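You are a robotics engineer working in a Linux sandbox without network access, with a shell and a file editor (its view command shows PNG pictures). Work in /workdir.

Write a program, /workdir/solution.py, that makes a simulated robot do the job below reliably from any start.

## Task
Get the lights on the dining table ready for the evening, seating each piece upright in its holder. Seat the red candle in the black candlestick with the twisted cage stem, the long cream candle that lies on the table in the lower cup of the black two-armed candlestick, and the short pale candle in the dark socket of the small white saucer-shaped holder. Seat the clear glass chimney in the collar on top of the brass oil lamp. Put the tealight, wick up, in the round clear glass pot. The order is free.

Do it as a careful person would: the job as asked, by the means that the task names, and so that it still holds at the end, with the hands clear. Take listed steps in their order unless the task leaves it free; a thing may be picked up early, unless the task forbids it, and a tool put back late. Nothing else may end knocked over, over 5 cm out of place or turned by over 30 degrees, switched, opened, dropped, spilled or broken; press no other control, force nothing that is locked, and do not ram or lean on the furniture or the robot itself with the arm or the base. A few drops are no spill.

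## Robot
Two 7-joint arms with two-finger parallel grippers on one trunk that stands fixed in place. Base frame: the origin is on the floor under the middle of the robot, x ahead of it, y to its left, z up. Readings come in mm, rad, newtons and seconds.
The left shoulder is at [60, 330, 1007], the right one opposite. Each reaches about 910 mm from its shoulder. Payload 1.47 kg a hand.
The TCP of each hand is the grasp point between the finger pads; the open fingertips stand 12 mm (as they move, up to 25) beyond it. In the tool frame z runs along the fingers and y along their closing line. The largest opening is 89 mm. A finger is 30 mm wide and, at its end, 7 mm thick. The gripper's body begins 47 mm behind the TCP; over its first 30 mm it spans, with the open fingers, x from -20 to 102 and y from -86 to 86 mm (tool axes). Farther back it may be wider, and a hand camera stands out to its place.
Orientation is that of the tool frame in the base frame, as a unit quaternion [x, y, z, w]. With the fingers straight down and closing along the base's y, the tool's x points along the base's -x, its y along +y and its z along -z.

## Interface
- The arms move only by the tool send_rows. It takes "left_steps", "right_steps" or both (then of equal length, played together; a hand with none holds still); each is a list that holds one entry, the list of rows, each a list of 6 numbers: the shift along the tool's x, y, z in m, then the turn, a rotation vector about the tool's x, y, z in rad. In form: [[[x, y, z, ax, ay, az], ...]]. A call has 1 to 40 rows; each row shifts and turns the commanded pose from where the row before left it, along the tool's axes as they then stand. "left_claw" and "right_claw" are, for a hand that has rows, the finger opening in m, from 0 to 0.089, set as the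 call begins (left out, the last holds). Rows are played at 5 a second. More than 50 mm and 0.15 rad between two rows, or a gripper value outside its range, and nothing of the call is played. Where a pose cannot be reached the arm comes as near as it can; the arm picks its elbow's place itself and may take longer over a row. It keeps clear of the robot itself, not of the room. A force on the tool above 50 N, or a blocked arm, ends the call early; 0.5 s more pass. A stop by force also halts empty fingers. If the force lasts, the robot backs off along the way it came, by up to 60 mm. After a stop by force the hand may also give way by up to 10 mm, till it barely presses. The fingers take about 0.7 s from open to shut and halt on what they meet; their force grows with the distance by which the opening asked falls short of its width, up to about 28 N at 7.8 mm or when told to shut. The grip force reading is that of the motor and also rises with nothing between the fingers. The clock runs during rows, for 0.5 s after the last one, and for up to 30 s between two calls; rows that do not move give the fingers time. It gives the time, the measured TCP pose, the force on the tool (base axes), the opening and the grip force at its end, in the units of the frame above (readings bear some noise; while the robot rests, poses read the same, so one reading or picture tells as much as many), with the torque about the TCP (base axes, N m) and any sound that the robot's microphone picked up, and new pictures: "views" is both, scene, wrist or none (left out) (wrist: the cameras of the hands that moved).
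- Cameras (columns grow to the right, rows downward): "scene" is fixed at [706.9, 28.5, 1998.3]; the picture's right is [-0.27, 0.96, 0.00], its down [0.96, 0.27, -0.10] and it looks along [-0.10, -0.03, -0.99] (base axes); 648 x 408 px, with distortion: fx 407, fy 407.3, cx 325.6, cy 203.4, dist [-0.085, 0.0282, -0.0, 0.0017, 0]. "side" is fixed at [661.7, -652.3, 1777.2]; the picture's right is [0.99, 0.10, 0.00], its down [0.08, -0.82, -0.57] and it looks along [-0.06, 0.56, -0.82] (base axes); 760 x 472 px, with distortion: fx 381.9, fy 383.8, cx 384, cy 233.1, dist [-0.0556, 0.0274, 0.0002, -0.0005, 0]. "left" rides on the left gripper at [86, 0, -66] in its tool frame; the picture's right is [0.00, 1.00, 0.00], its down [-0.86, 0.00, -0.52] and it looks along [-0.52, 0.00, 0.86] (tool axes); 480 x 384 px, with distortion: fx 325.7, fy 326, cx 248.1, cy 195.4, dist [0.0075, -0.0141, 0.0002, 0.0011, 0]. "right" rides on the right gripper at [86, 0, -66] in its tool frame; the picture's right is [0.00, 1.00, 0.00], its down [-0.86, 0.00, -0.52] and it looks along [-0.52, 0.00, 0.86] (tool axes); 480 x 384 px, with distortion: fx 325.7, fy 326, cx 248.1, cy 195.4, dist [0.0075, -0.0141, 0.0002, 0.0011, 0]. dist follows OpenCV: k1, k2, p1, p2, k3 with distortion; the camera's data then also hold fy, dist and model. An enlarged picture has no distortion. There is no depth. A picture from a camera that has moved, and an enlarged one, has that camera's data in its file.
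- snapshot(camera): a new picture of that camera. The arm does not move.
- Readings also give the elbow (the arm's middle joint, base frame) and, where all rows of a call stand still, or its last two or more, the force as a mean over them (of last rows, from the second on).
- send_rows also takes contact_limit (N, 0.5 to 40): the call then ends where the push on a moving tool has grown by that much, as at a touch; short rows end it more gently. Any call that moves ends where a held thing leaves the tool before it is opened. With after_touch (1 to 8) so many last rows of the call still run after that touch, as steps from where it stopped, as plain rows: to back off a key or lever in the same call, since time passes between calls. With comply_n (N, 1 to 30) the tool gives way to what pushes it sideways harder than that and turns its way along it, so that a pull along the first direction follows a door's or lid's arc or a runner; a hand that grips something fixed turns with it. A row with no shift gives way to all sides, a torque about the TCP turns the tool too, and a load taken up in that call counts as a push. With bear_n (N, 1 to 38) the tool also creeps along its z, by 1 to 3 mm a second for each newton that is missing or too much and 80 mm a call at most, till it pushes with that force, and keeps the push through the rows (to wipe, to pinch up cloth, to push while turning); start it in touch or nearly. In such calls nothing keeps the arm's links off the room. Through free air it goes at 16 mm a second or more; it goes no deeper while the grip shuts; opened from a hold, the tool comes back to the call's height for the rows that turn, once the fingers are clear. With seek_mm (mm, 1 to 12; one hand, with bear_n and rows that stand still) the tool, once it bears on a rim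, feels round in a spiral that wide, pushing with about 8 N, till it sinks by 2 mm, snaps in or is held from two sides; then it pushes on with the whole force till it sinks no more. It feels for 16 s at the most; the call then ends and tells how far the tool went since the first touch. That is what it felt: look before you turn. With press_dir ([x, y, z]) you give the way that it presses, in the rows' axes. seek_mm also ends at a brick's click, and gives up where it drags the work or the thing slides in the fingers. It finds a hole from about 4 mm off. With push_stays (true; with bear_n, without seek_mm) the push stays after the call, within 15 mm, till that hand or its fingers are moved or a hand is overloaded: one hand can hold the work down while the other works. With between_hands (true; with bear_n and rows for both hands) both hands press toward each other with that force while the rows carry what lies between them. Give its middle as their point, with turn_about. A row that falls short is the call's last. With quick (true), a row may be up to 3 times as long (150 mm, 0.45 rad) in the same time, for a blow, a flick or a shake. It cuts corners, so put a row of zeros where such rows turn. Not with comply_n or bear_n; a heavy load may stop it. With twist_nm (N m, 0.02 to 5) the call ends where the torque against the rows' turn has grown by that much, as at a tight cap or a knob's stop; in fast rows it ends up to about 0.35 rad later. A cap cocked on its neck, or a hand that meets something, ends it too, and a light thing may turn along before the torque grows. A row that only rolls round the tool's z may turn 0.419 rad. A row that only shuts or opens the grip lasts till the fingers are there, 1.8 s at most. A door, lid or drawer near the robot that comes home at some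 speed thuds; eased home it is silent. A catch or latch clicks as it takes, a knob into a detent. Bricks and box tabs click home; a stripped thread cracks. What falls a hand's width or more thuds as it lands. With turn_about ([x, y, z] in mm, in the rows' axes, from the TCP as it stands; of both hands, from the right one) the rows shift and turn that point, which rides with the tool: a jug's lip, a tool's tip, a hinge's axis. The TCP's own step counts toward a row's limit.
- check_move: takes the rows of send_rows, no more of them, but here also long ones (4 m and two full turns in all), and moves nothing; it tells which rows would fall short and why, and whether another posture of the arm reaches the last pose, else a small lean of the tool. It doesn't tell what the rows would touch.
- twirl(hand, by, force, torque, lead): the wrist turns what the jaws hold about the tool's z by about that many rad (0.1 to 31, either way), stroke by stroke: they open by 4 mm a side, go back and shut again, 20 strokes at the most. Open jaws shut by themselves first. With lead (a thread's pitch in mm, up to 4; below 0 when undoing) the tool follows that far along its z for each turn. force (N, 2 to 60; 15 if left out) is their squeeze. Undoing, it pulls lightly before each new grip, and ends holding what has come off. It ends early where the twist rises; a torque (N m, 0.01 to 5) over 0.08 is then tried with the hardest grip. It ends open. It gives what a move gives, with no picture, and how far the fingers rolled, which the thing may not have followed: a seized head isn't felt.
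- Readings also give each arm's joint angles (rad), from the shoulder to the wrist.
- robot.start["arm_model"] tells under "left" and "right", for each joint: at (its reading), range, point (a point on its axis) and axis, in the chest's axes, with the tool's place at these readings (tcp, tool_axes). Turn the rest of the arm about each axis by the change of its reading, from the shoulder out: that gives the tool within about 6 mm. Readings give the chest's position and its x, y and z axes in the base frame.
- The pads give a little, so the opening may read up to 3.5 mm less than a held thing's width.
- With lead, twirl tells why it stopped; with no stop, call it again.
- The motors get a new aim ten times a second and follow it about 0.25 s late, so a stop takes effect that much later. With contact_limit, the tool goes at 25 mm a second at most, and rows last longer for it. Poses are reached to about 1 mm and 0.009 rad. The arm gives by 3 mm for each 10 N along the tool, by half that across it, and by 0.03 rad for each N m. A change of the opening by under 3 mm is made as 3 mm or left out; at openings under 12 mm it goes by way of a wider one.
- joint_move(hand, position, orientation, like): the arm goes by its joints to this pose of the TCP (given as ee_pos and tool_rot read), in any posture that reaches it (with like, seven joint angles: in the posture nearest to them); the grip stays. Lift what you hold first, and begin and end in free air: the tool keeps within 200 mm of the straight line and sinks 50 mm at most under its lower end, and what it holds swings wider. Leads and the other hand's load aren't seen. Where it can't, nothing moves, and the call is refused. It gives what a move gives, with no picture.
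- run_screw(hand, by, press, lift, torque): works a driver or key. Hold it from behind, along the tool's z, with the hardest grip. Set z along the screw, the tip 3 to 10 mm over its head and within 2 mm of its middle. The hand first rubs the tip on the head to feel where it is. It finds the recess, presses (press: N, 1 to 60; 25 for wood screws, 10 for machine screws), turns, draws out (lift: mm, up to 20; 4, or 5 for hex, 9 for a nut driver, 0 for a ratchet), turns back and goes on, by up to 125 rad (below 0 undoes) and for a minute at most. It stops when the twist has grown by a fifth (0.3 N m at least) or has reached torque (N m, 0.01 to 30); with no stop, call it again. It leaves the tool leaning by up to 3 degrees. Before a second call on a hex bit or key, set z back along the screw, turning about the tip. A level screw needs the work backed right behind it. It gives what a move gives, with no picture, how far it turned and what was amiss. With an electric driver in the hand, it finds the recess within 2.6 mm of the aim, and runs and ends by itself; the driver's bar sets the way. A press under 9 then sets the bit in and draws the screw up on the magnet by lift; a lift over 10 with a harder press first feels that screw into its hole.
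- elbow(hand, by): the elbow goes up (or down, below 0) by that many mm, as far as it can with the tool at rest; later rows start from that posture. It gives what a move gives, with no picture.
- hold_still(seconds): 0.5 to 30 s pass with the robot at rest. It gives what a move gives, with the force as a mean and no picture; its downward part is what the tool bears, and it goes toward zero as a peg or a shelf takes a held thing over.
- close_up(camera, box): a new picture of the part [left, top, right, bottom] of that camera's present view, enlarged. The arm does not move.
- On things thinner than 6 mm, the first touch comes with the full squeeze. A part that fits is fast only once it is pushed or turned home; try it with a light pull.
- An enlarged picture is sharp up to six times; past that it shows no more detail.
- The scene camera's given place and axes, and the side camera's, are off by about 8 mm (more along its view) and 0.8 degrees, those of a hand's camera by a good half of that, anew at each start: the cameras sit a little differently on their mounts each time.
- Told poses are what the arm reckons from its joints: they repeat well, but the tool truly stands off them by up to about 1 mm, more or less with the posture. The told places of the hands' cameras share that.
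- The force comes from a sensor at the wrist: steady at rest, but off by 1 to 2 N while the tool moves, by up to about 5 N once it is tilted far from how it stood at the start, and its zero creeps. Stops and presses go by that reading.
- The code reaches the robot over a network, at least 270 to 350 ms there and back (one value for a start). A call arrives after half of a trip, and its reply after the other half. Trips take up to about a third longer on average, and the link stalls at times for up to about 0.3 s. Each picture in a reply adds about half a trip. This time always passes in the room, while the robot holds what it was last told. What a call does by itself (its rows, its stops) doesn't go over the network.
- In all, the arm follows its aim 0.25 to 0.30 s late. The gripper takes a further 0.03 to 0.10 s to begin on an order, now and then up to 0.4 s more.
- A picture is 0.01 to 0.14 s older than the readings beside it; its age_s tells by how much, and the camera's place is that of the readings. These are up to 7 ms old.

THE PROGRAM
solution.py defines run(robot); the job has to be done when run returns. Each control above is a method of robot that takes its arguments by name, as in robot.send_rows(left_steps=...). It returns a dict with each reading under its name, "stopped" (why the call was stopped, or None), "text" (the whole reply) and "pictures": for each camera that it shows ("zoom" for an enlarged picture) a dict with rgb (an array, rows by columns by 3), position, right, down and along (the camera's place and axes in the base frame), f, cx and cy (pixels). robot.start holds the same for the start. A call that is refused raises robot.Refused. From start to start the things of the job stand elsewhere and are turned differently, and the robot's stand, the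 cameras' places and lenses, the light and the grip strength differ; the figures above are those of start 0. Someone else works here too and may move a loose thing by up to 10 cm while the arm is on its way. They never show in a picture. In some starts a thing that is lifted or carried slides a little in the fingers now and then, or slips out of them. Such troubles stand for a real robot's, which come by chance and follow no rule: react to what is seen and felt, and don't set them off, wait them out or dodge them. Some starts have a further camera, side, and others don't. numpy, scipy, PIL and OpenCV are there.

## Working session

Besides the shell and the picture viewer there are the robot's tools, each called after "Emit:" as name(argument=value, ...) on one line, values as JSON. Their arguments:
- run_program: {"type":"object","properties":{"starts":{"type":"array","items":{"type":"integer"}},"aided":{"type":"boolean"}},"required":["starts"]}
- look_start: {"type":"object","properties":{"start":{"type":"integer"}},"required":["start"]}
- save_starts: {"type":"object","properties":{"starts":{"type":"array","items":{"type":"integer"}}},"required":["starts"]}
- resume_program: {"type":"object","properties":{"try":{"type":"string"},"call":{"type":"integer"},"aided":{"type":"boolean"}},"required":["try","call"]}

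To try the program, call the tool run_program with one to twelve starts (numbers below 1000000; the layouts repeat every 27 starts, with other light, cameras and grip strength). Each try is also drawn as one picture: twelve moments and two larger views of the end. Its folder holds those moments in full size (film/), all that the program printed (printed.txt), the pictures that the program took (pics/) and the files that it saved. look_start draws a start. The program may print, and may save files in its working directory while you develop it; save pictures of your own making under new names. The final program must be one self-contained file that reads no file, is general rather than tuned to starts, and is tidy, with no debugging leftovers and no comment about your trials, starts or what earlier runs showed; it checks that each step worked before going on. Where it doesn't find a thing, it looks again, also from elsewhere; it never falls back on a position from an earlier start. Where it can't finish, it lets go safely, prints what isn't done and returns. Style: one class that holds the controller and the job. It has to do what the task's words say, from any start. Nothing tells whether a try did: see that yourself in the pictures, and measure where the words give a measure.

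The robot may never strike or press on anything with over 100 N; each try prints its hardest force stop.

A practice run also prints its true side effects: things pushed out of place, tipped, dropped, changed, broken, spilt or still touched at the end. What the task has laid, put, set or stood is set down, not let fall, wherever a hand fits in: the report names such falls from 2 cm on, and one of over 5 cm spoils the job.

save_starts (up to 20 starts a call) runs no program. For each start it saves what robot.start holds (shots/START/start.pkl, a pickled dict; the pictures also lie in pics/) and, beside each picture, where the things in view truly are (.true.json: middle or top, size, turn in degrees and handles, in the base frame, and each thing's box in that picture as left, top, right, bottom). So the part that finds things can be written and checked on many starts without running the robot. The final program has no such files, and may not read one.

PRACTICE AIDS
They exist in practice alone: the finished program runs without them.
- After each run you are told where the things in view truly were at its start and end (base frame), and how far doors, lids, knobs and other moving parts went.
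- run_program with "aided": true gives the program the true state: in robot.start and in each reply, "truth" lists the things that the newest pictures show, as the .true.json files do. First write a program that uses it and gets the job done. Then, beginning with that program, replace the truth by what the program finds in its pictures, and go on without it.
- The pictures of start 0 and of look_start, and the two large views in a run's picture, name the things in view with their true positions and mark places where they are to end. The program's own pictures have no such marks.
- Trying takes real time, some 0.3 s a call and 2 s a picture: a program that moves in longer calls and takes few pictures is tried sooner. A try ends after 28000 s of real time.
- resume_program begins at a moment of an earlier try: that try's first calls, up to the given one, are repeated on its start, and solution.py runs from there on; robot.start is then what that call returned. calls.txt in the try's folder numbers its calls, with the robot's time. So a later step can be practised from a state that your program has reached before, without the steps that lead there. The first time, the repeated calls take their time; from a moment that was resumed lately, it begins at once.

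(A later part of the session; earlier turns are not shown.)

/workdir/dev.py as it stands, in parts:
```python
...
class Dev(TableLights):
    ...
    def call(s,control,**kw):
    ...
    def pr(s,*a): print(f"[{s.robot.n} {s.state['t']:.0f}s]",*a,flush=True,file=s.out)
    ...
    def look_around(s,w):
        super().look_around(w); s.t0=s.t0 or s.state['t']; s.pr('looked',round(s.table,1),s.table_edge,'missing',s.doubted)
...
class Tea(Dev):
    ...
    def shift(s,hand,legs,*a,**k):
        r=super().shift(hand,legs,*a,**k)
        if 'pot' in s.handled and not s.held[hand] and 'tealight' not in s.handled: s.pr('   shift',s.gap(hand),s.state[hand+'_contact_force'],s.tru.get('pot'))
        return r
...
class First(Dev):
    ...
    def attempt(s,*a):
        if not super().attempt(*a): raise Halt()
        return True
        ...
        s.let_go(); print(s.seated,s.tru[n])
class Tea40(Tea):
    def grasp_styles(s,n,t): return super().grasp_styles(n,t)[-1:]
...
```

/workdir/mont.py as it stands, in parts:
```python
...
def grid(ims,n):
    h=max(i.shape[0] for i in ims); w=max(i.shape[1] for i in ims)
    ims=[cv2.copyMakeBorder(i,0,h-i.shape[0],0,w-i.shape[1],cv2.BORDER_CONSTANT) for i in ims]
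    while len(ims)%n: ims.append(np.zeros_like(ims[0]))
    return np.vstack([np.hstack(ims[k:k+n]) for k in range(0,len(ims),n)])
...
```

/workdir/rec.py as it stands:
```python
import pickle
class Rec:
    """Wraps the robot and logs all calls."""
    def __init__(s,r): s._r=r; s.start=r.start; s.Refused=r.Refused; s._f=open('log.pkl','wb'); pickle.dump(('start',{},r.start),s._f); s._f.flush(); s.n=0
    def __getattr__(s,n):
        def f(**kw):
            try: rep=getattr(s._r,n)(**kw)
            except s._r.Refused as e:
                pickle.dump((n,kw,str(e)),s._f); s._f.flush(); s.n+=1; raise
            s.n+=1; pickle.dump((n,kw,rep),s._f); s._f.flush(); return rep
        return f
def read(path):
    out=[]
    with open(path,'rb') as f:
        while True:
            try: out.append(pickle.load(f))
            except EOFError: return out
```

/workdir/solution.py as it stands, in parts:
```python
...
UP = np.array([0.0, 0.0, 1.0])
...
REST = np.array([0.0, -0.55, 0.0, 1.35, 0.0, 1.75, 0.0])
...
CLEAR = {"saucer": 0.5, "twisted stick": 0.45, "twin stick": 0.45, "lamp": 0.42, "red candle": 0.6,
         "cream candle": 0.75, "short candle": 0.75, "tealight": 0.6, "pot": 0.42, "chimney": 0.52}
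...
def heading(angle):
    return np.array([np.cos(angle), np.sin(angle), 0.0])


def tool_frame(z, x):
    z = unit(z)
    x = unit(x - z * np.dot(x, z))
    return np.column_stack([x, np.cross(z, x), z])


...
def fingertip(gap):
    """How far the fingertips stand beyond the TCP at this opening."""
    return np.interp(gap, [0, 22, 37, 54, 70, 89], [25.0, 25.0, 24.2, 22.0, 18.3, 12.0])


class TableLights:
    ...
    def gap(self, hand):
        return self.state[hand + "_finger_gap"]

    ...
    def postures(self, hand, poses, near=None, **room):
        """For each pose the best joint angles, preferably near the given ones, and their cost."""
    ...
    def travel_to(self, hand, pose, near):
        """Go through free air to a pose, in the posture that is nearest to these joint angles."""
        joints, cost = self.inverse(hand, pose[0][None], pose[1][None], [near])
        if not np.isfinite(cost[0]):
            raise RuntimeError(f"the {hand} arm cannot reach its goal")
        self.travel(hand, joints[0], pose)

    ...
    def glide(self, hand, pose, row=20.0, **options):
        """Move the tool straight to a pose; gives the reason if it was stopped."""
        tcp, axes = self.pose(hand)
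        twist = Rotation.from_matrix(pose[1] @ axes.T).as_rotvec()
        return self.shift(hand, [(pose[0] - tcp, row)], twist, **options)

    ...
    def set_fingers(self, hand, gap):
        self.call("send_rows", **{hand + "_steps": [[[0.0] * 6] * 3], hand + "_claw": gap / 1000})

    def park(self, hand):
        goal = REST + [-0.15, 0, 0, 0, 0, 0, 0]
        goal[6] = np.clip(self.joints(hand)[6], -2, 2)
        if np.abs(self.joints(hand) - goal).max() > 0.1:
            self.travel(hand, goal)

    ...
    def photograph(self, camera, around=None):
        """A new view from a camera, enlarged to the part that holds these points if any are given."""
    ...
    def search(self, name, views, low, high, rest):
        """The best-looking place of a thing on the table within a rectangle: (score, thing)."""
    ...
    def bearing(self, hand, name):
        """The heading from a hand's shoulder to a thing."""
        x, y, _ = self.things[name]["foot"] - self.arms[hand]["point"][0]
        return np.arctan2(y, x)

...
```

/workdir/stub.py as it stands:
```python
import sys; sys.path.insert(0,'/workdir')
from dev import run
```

Emit:
run_program(starts=[141,142,143,144,145,177])

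```text
start 141: the program ran to its end; ended at 459 s after 219 calls; force stops 0; side effects: none; picture: runs/035_start141/film.png
truly, at the start (base frame, mm): spare candle middle [580.0, -20.0, 770.0], turned 180.0 degrees; twisted candlestick socket top [860.0, 300.0, 995.0], turned 180.0 degrees; spare candle middle [660.0, -100.0, 770.0], turned 180.0 degrees; twin candlestick low socket top [834.0, 118.0, 1006.0], turned 180.0 degrees; candle middle [590.0, 345.0, 770.0], turned 180.0 degrees; chamberstick socket top [710.0, 240.0, 772.0], turned 120.0 degrees; lamp chimney middle [586.0, 230.0, 845.0], turned -172.0 degrees; lamp gallery top [740.0, 0.0, 900.0], turned 180.0 degrees; tealight middle [811.0, -431.0, 767.0], turned -86.0 degrees; glass pot top [793.0, -188.0, 768.0], turned -69.0 degrees
truly, at the end (base frame, mm): spare candle middle [860.0, 300.0, 1095.0], turned 72.0 degrees; twisted candlestick socket top [860.0, 300.0, 995.0], turned 180.0 degrees; spare candle middle [833.0, 118.0, 1106.0], turned 56.0 degrees; twin candlestick low socket top [834.0, 118.0, 1006.0], turned 180.0 degrees; candle middle [711.0, 241.0, 837.0], turned 34.0 degrees; chamberstick socket top [710.0, 240.0, 772.0], turned 120.0 degrees; lamp chimney middle [741.0, 2.0, 985.0], turned -136.0 degrees; lamp gallery top [740.0, 0.0, 900.0], turned 180.0 degrees; tealight middle [801.0, -192.0, 775.0], turned -63.0 degrees; glass pot top [793.0, -189.0, 768.0], turned -69.0 degrees
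truly, parts that move: lamp wick wheel turns from 0 (shut) to 90 (open) degrees: 0 at the start, 0 to 0 on the way, 0 at the end
All five pieces are seated.

start 142: the program ran to its end; ended at 468 s after 233 calls; force stops 0; side effects: none; picture: runs/035_start142/film.png
truly, at the start (base frame, mm): spare candle middle [580.0, -20.0, 770.0], turned 180.0 degrees; twisted candlestick socket top [860.0, 300.0, 995.0], turned 180.0 degrees; spare candle middle [660.0, -100.0, 770.0], turned 180.0 degrees; twin candlestick low socket top [834.0, 118.0, 1006.0], turned 180.0 degrees; candle middle [590.0, 345.0, 770.0], turned 180.0 degrees; chamberstick socket top [710.0, 240.0, 772.0], turned 120.0 degrees; lamp chimney middle [740.0, 109.0, 845.0], turned -112.0 degrees; lamp gallery top [740.0, 0.0, 900.0], turned 180.0 degrees; tealight middle [788.0, -402.0, 767.0], turned 122.0 degrees; glass pot top [895.0, -338.0, 768.0], turned 95.0 degrees
truly, at the end (base frame, mm): spare candle middle [859.0, 300.0, 1095.0], turned 73.0 degrees; twisted candlestick socket top [860.0, 300.0, 995.0], turned 180.0 degrees; spare candle middle [833.0, 118.0, 1106.0], turned 59.0 degrees; twin candlestick low socket top [834.0, 118.0, 1006.0], turned 180.0 degrees; candle middle [710.0, 239.0, 837.0], turned 35.0 degrees; chamberstick socket top [710.0, 240.0, 772.0], turned 120.0 degrees; lamp chimney middle [740.0, 0.0, 985.0], turned -88.0 degrees; lamp gallery top [740.0, 0.0, 900.0], turned 180.0 degrees; tealight middle [902.0, -330.0, 775.0], turned 123.0 degrees; glass pot top [895.0, -339.0, 768.0], turned 95.0 degrees
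truly, parts that move: lamp wick wheel turns from 0 (shut) to 90 (open) degrees: 0 at the start, 0 to 0 on the way, 0 at the end
All five pieces are seated.

start 143: the program ran to its end; ended at 464 s after 223 calls; force stops 0; side effects: none; picture: runs/035_start143/film.png
truly, at the start (base frame, mm): spare candle middle [630.0, -20.0, 770.0], turned -180.0 degrees; twisted candlestick socket top [910.0, 300.0, 995.0], turned -180.0 degrees; spare candle middle [710.0, -100.0, 770.0], turned -180.0 degrees; twin candlestick low socket top [884.0, 118.0, 1006.0], turned 180.0 degrees; candle middle [640.0, 345.0, 770.0], turned -180.0 degrees; chamberstick socket top [760.0, 240.0, 772.0], turned 120.0 degrees; lamp chimney middle [604.0, 219.0, 845.0], turned -58.0 degrees; lamp gallery top [790.0, 0.0, 900.0], turned 180.0 degrees; tealight middle [850.0, -480.0, 767.0], turned 153.0 degrees; glass pot top [784.0, -331.0, 768.0], turned 55.0 degrees
truly, at the end (base frame, mm): spare candle middle [910.0, 300.0, 1095.0], turned 90.0 degrees; twisted candlestick socket top [910.0, 300.0, 995.0], turned -180.0 degrees; spare candle middle [884.0, 118.0, 1106.0], turned 54.0 degrees; twin candlestick low socket top [884.0, 118.0, 1006.0], turned -180.0 degrees; candle middle [760.0, 240.0, 837.0], turned 28.0 degrees; chamberstick socket top [760.0, 240.0, 772.0], turned 120.0 degrees; lamp chimney middle [789.0, -1.0, 985.0], turned -21.0 degrees; lamp gallery top [790.0, 0.0, 900.0], turned -180.0 degrees; tealight middle [792.0, -333.0, 775.0], turned 171.0 degrees; glass pot top [784.0, -331.0, 768.0], turned 55.0 degrees
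truly, parts that move: lamp wick wheel turns from 0 (shut) to 90 (open) degrees: 0 at the start, 0 to 0 on the way, 0 at the end
All five pieces are seated.

start 144: the program ran to its end; ended at 474 s after 223 calls; force stops 0; side effects: none; picture: runs/035_start144/film.png
truly, at the start (base frame, mm): spare candle middle [580.0, -70.0, 770.0], turned 180.0 degrees; twisted candlestick socket top [860.0, 250.0, 995.0], turned 180.0 degrees; spare candle middle [660.0, -150.0, 770.0], turned 180.0 degrees; twin candlestick low socket top [834.0, 68.0, 1006.0], turned 180.0 degrees; candle middle [590.0, 295.0, 770.0], turned 180.0 degrees; chamberstick socket top [710.0, 190.0, 772.0], turned 120.0 degrees; lamp chimney middle [660.0, 60.0, 845.0], turned 85.0 degrees; lamp gallery top [740.0, -50.0, 900.0], turned 180.0 degrees; tealight middle [646.0, -418.0, 767.0], turned 133.0 degrees; glass pot top [644.0, -317.0, 768.0], turned -178.0 degrees
truly, at the end (base frame, mm): spare candle middle [860.0, 249.0, 1095.0], turned 74.0 degrees; twisted candlestick socket top [860.0, 250.0, 995.0], turned 180.0 degrees; spare candle middle [834.0, 68.0, 1106.0], turned 55.0 degrees; twin candlestick low socket top [834.0, 68.0, 1006.0], turned 180.0 degrees; candle middle [710.0, 189.0, 837.0], turned 25.0 degrees; chamberstick socket top [710.0, 190.0, 772.0], turned 120.0 degrees; lamp chimney middle [740.0, -49.0, 985.0], turned 104.0 degrees; lamp gallery top [740.0, -50.0, 900.0], turned 180.0 degrees; tealight middle [648.0, -311.0, 775.0], turned 82.0 degrees; glass pot top [643.0, -317.0, 768.0], turned -178.0 degrees
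truly, parts that move: lamp wick wheel turns from 0 (shut) to 90 (open) degrees: 0 at the start, 0 to 0 on the way, 0 at the end
All five pieces are seated.

start 145: the program ran to its end; ended at 460 s after 220 calls; force stops 0; side effects: none; picture: runs/035_start145/film.png
truly, at the start (base frame, mm): spare candle middle [630.0, 30.0, 770.0], turned 180.0 degrees; twisted candlestick socket top [910.0, 350.0, 995.0], turned 180.0 degrees; spare candle middle [710.0, -50.0, 770.0], turned 180.0 degrees; twin candlestick low socket top [884.0, 167.0, 1006.0], turned 180.0 degrees; candle middle [640.0, 395.0, 770.0], turned 180.0 degrees; chamberstick socket top [760.0, 290.0, 772.0], turned 120.0 degrees; lamp chimney middle [790.0, 163.0, 845.0], turned -112.0 degrees; lamp gallery top [790.0, 50.0, 900.0], turned 180.0 degrees; tealight middle [793.0, -136.0, 767.0], turned 41.0 degrees; glass pot top [887.0, -296.0, 768.0], turned 92.0 degrees
truly, at the end (base frame, mm): spare candle middle [911.0, 350.0, 1095.0], turned 84.0 degrees; twisted candlestick socket top [910.0, 350.0, 995.0], turned 180.0 degrees; spare candle middle [884.0, 167.0, 1106.0], turned 64.0 degrees; twin candlestick low socket top [884.0, 167.0, 1006.0], turned 180.0 degrees; candle middle [761.0, 289.0, 837.0], turned 39.0 degrees; chamberstick socket top [760.0, 290.0, 772.0], turned 120.0 degrees; lamp chimney middle [790.0, 50.0, 985.0], turned -83.0 degrees; lamp gallery top [790.0, 50.0, 900.0], turned 180.0 degrees; tealight middle [897.0, -295.0, 775.0], turned 35.0 degrees; glass pot top [887.0, -296.0, 768.0], turned 92.0 degrees
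truly, parts that move: lamp wick wheel turns from 0 (shut) to 90 (open) degrees: 0 at the start, 0 to 0 on the way, 0 at the end
All five pieces are seated.

start 177: the program ran to its end; ended at 555 s after 281 calls; force stops 0; side effects: tealight tipped; picture: runs/035_start177/film.png
truly, at the start (base frame, mm): spare candle middle [580.0, -120.0, 770.0], turned 180.0 degrees; twisted candlestick socket top [860.0, 200.0, 995.0], turned 180.0 degrees; spare candle middle [660.0, -200.0, 770.0], turned 180.0 degrees; twin candlestick low socket top [834.0, 18.0, 1006.0], turned 180.0 degrees; candle middle [590.0, 245.0, 770.0], turned 180.0 degrees; chamberstick socket top [710.0, 140.0, 772.0], turned 120.0 degrees; lamp chimney middle [588.0, 71.0, 845.0], turned -171.0 degrees; lamp gallery top [740.0, -100.0, 900.0], turned 180.0 degrees; tealight middle [646.0, -440.0, 767.0], turned 7.0 degrees; glass pot top [947.0, -209.0, 768.0], turned -5.0 degrees
truly, at the end (base frame, mm): spare candle middle [860.0, 199.0, 1095.0], turned 55.0 degrees; twisted candlestick socket top [860.0, 200.0, 995.0], turned 180.0 degrees; spare candle middle [834.0, 18.0, 1106.0], turned 42.0 degrees; twin candlestick low socket top [834.0, 18.0, 1006.0], turned 180.0 degrees; candle middle [710.0, 140.0, 837.0], turned 20.0 degrees; chamberstick socket top [710.0, 140.0, 772.0], turned 120.0 degrees; lamp chimney middle [740.0, -100.0, 985.0], turned 140.0 degrees; lamp gallery top [740.0, -100.0, 900.0], turned 180.0 degrees; tealight middle [906.0, -190.0, 787.0], turned 34.0 degrees; glass pot top [911.0, -213.0, 768.0], turned -11.0 degrees
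truly, parts that move: lamp wick wheel turns from 0 (shut) to 90 (open) degrees: 0 at the start, 0 to 0 on the way, 0 at the end
Setback: the short candle is no longer where it was
All five pieces are seated.
```

```bash
cd /workdir && d=runs/035_start177; tail -22 $d/calls.txt | cut -c1-260; ls $d/pics | grep png | tail -14; cat mont.py | head -30
```

```text
260 518.5 s send_rows
261 518.9 s snapshot
262 521.2 s send_rows
263 523.2 s send_rows
264 525.1 s send_rows
265 527.1 s send_rows
266 529.4 s joint_move
267 531.0 s joint_move
268 531.3 s close_up
269 531.8 s close_up
270 532.3 s snapshot
271 537.3 s send_rows
272 537.6 s snapshot
273 539.4 s send_rows
274 544.7 s send_rows
275 545.9 s send_rows
276 547.5 s send_rows
277 550.5 s send_rows
278 550.8 s close_up
279 551.3 s close_up
280 551.7 s snapshot
281 554.8 s joint_move
286_zoom.png
290_zoom.png
291_zoom.png
295_zoom.png
296_zoom.png
297_right.png
299_right.png
307_zoom.png
308_zoom.png
309_right.png
311_right.png
317_zoom.png
318_zoom.png
319_right.png
import pickle,cv2,numpy as np,sys
def load(i): return pickle.load(open(f'shots/{i}/start.pkl','rb'))
def grid(ims,n):
    h=max(i.shape[0] for i in ims); w=max(i.shape[1] for i in ims)
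    ims=[cv2.copyMakeBorder(i,0,h-i.shape[0],0,w-i.shape[1],cv2.BORDER_CONSTANT) for i in ims]
    while len(ims)%n: ims.append(np.zeros_like(ims[0]))
    return np.vstack([np.hstack(ims[k:k+n]) for k in range(0,len(ims),n)])
if __name__=='__main__':
    cam=sys.argv[1]; ids=list(map(int,sys.argv[2:]))
    ims=[]
    for i in ids:
        im=np.ascontiguousarray(load(i)['pictures'][cam]['rgb'][...,::-1]); cv2.putText(im,str(i),(5,20),0,0.7,(0,255,255),2); ims.append(im)
    cv2.imwrite('v/m.png',grid(ims,3))
```

View /workdir/runs/035_start177/film.png

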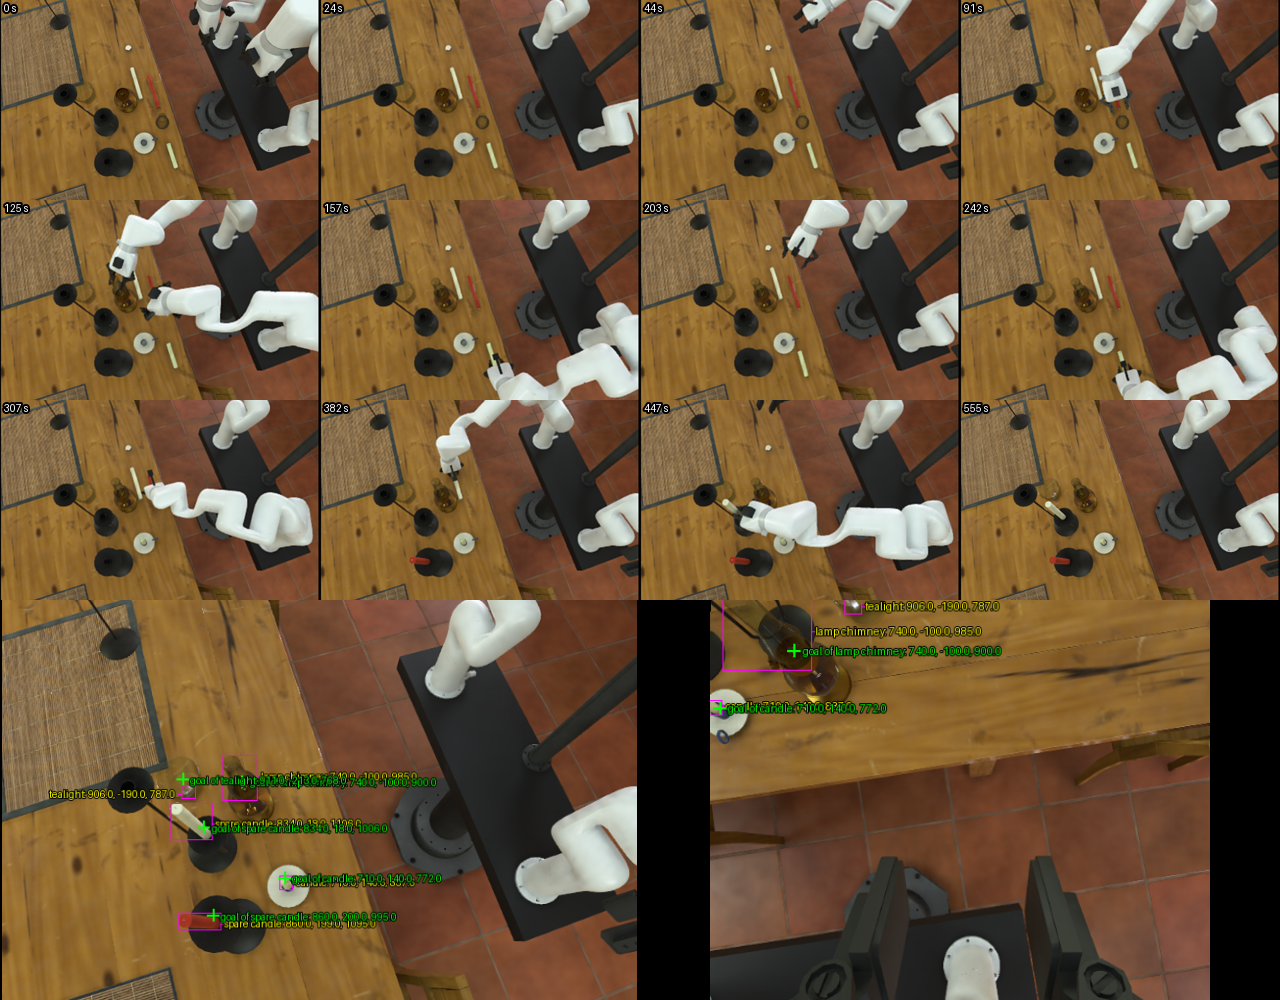

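```bash
cd /workdir && python3 - <<'E'
import cv2,json,numpy as np
from mont import grid
d='runs/035_start177/pics/'
ims=[]
for n in ['299_right','309_right','311_right','319_right']:
    im=cv2.imread(d+n+'.png'); ims.append(cv2.resize(im,None,fx=1.3,fy=1.3,interpolation=cv2.INTER_CUBIC))
for n in ['317_zoom','318_zoom']:
    im=cv2.imread(d+n+'.png'); s=499/im.shape[0]; ims.append(cv2.resize(im,None,fx=s,fy=s)[:,:624])
cv2.imwrite('v/m.png',grid(ims,2))
E
```

```text
(no output)
```

View /workdir/v/m.png

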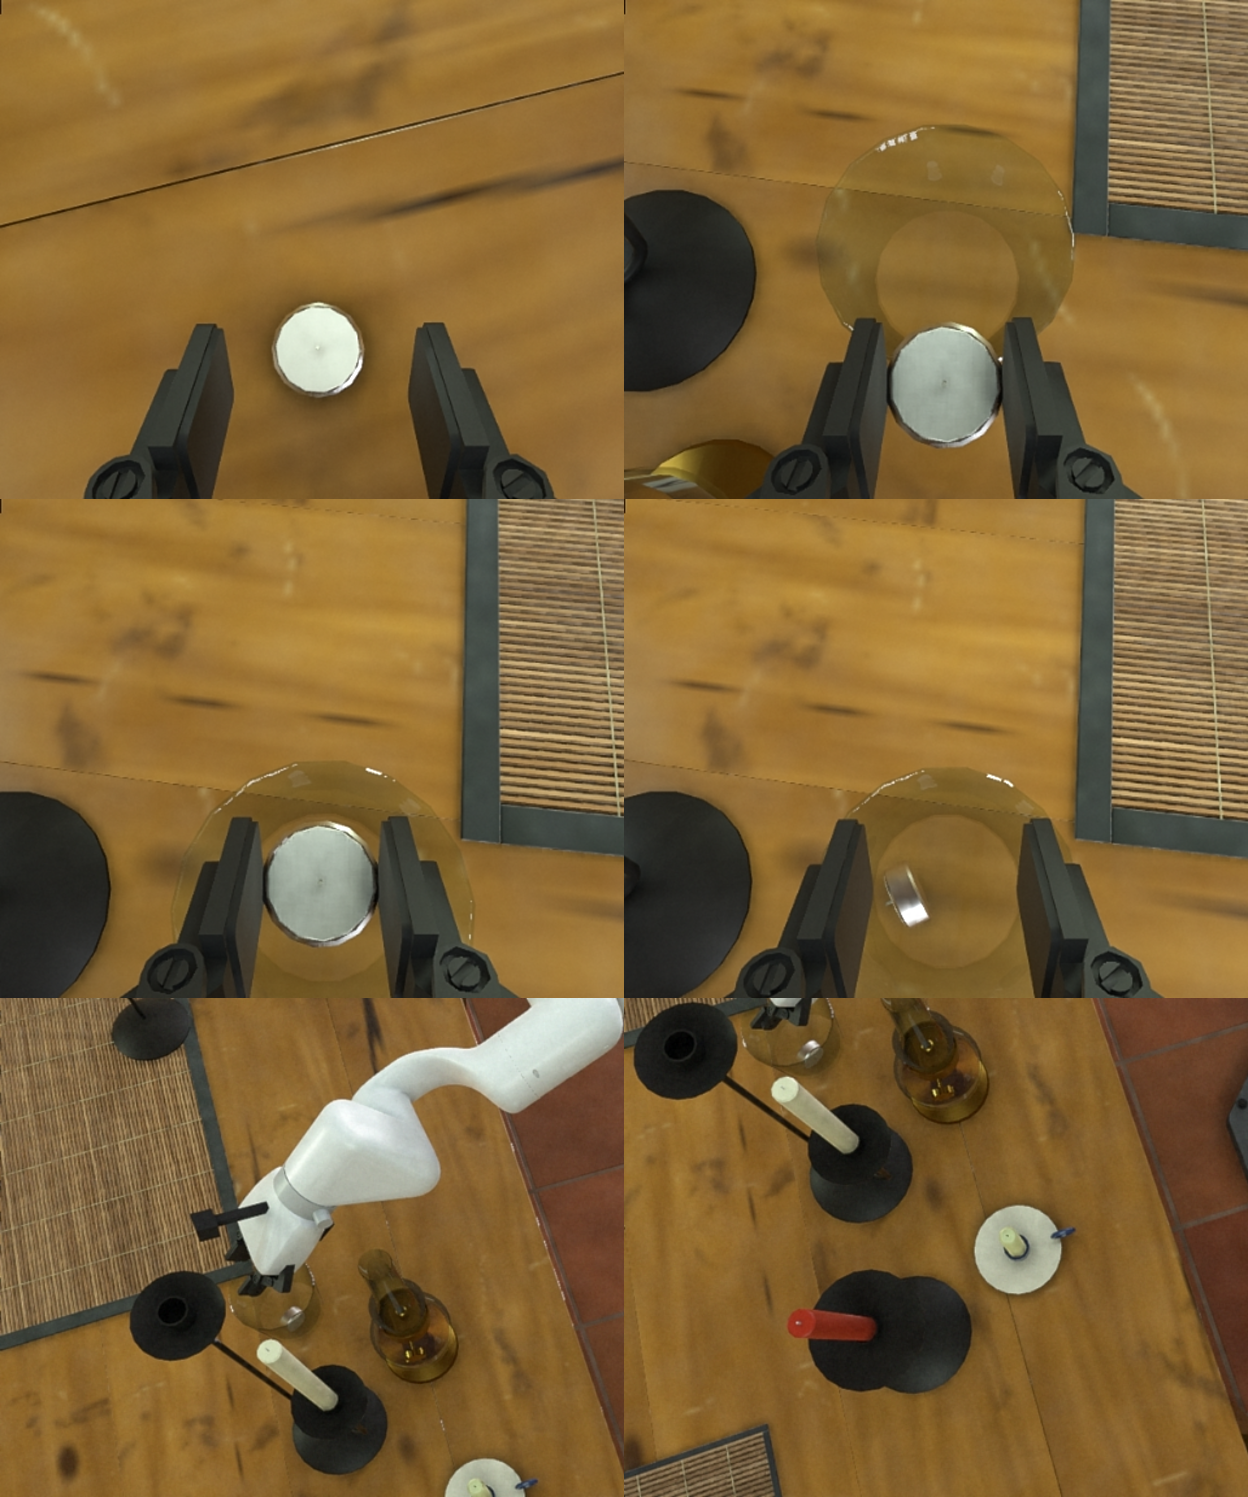

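```bash
cd /workdir && python3 - <<'E'
s=open('dev.py').read()
s=s.replace('class Tea40(Tea):','''class Drop(Dev):
    """Lets the tealight fall on the table again and again."""
    def plan(s): return eval(open('/workdir/drops.txt').read())
    def trial(s,h,lean,along,xo,H,how,rng):
        p,tl,y0=s.tru['tealight']; b=s.bearing(h,'tealight')+rng.uniform(-.3,.3); way=heading(b); side=heading(b+np.pi/2); L=np.radians(lean)
        axes=tool_frame(np.cos(L)*way-np.sin(L)*UP,UP+way); e=rng.normal(0,.8,2)
        mid=np.array([p[0],p[1],s.table+7.5])+e[0]*way+e[1]*side
        tcp=mid+(along-7.5)*UP-axes@[xo,0,fingertip(37)]
        s.set_fingers(h,54)
        if s.far:
            j,c=s.postures(h,[(tcp+40*UP,axes)],REST,gap=54,load=None,skip='tealight',touch='tealight'); s.travel_to(h,(tcp+40*UP,axes),j[0]); s.far=False
        else: s.glide(h,(tcp+25*UP,axes),row=15)
        s.glide(h,(tcp,axes),row=8); s.set_fingers(h,0); g=s.gap(h)
        if g<30: s.pr('missed'); s.shift(h,[(40*UP,12)]); return
        back=(s.home-mid)*(1,1,0); back*=min(1,30/np.linalg.norm(back))
        s.shift(h,[((H-2)*UP+back,10)]); s.shift(h,[(2*UP,1)])
        p1,t1,y1=s.tru['tealight']
        Z=[0.0]*6
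        if how[0]=='w': s.set_fingers(h,g+how[1])
        elif how[0]=='rest': s.call('hold_still',seconds=1.0); s.set_fingers(h,g+how[1])
        elif how[0]=='two': s.set_fingers(h,g-how[2]); s.set_fingers(h,g+how[1])
        s.set_fingers(h,54)
        p2,t2,y2=s.tru['tealight']; d=p2-p1
        s.pr(f"DROP {lean} {along} {xo} {H} {'_'.join(map(str,how))} | gap {g} h {p1[2]-767:.0f} tilt0 {t1} ahead {d@way:.1f} side {d@side:.1f} yaw {(y2-y1+180)%360-180:.0f} tilt {t2}")
    def run(s):
        s.look_around(CLEAR); h='right'; s.home=s.tru['tealight'][0].copy(); rng=np.random.default_rng(int(abs(s.home[1]))); s.far=True
        s.photograph('scene')
        for args in s.plan():
            if s.tru['tealight'][1]>10:
                s.shift(h,[(80*UP,12)]); s.things.pop('tealight'); s.doubted.add('tealight'); s.handled.add('tealight')
                for _ in range(7):
                    s.attempt(s.step,'tealight')
                    if s.tru['tealight'][1]<10 and not any(s.held.values()): break
                else: return
                s.park('left'); s.photograph('scene'); s.far=True
            s.things['tealight']['foot'][:2]=s.tru['tealight'][0][:2]
            keep=s.things.pop('tealight'); s.things['tealight']=keep; s.t0=1e9
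            s.trial(h,*args,rng)
        s.shift(h,[(80*UP,12)])
class Tea40(Tea):''')
open('dev.py','w').write(s)
open('drops.txt','w').write("[(lean,along,-11,38,how) for _ in range(8) for lean,along in ((44,7),(60,5)) for how in (('w',8),('w',30),('two',8,3.5))]")
E
echo Drop > mode.txt; cp stub.py solution.py
```

```text
(no output)
```

Emit:
run_program(starts=[140,177], aided=true)

```text
start 140: the program ran to its end; ended at 476 s after 210 calls; force stops 0; side effects: tealight tipped; picture: runs/036_start140/film.png
truly, at the start (base frame, mm): spare candle middle [580.0, -20.0, 770.0], turned 180.0 degrees; twisted candlestick socket top [860.0, 300.0, 995.0], turned 180.0 degrees; spare candle middle [660.0, -100.0, 770.0], turned 180.0 degrees; twin candlestick low socket top [834.0, 118.0, 1006.0], turned 180.0 degrees; candle middle [590.0, 345.0, 770.0], turned 180.0 degrees; chamberstick socket top [710.0, 240.0, 772.0], turned 120.0 degrees; lamp chimney middle [557.0, 147.0, 845.0], turned -148.0 degrees; lamp gallery top [740.0, 0.0, 900.0], turned 180.0 degrees; tealight middle [715.0, -338.0, 767.0], turned 68.0 degrees; glass pot top [860.0, -372.0, 768.0], turned 170.0 degrees
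truly, at the end (base frame, mm): spare candle middle [580.0, -20.0, 770.0], turned 180.0 degrees; twisted candlestick socket top [860.0, 300.0, 995.0], turned 180.0 degrees; spare candle middle [660.0, -100.0, 770.0], turned 180.0 degrees; twin candlestick low socket top [834.0, 118.0, 1006.0], turned 180.0 degrees; candle middle [590.0, 345.0, 770.0], turned 180.0 degrees; chamberstick socket top [710.0, 240.0, 772.0], turned 120.0 degrees; lamp chimney middle [557.0, 147.0, 845.0], turned -148.0 degrees; lamp gallery top [740.0, 0.0, 900.0], turned 180.0 degrees; tealight middle [613.0, -232.0, 779.0], turned -148.0 degrees; glass pot top [860.0, -372.0, 768.0], turned 170.0 degrees
truly, parts that move: lamp wick wheel turns from 0 (shut) to 90 (open) degrees: 0 at the start, 0 to 0 on the way, 0 at the end
Setback: no hand can take the tealight and seat it
Setback: no hand can take the tealight and seat it
Setback: no hand can take the tealight and seat it
Setback: no hand can take the tealight and seat it
Setback: no hand can take the tealight and seat it
Setback: no hand can take the tealight and seat it

start 177: the program ran to its end; ended at 1598 s after 620 calls; force stops 0; side effects: tealight tipped; picture: runs/036_start177/film.png
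truly, at the start (base frame, mm): spare candle middle [580.0, -120.0, 770.0], turned 180.0 degrees; twisted candlestick socket top [860.0, 200.0, 995.0], turned 180.0 degrees; spare candle middle [660.0, -200.0, 770.0], turned 180.0 degrees; twin candlestick low socket top [834.0, 18.0, 1006.0], turned 180.0 degrees; candle middle [590.0, 245.0, 770.0], turned 180.0 degrees; chamberstick socket top [710.0, 140.0, 772.0], turned 120.0 degrees; lamp chimney middle [588.0, 71.0, 845.0], turned -171.0 degrees; lamp gallery top [740.0, -100.0, 900.0], turned 180.0 degrees; tealight middle [646.0, -440.0, 767.0], turned 7.0 degrees; glass pot top [947.0, -209.0, 768.0], turned -5.0 degrees
truly, at the end (base frame, mm): spare candle middle [580.0, -120.0, 770.0], turned 180.0 degrees; twisted candlestick socket top [860.0, 200.0, 995.0], turned 180.0 degrees; spare candle middle [660.0, -200.0, 770.0], turned 180.0 degrees; twin candlestick low socket top [834.0, 18.0, 1006.0], turned 180.0 degrees; candle middle [590.0, 245.0, 770.0], turned 180.0 degrees; chamberstick socket top [710.0, 140.0, 772.0], turned 120.0 degrees; lamp chimney middle [588.0, 71.0, 845.0], turned -171.0 degrees; lamp gallery top [740.0, -100.0, 900.0], turned 180.0 degrees; tealight middle [657.0, -459.0, 779.0], turned -35.0 degrees; glass pot top [947.0, -209.0, 768.0], turned -5.0 degrees
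truly, parts that move: lamp wick wheel turns from 0 (shut) to 90 (open) degrees: 0 at the start, 0 to 0 on the way, 0 at the end
Setback: not found: tealight
Setback: not found: tealight
Setback: not found: tealight
Setback: not found: tealight
Setback: not found: tealight
Setback: not found: tealight
Setback: not found: tealight
```

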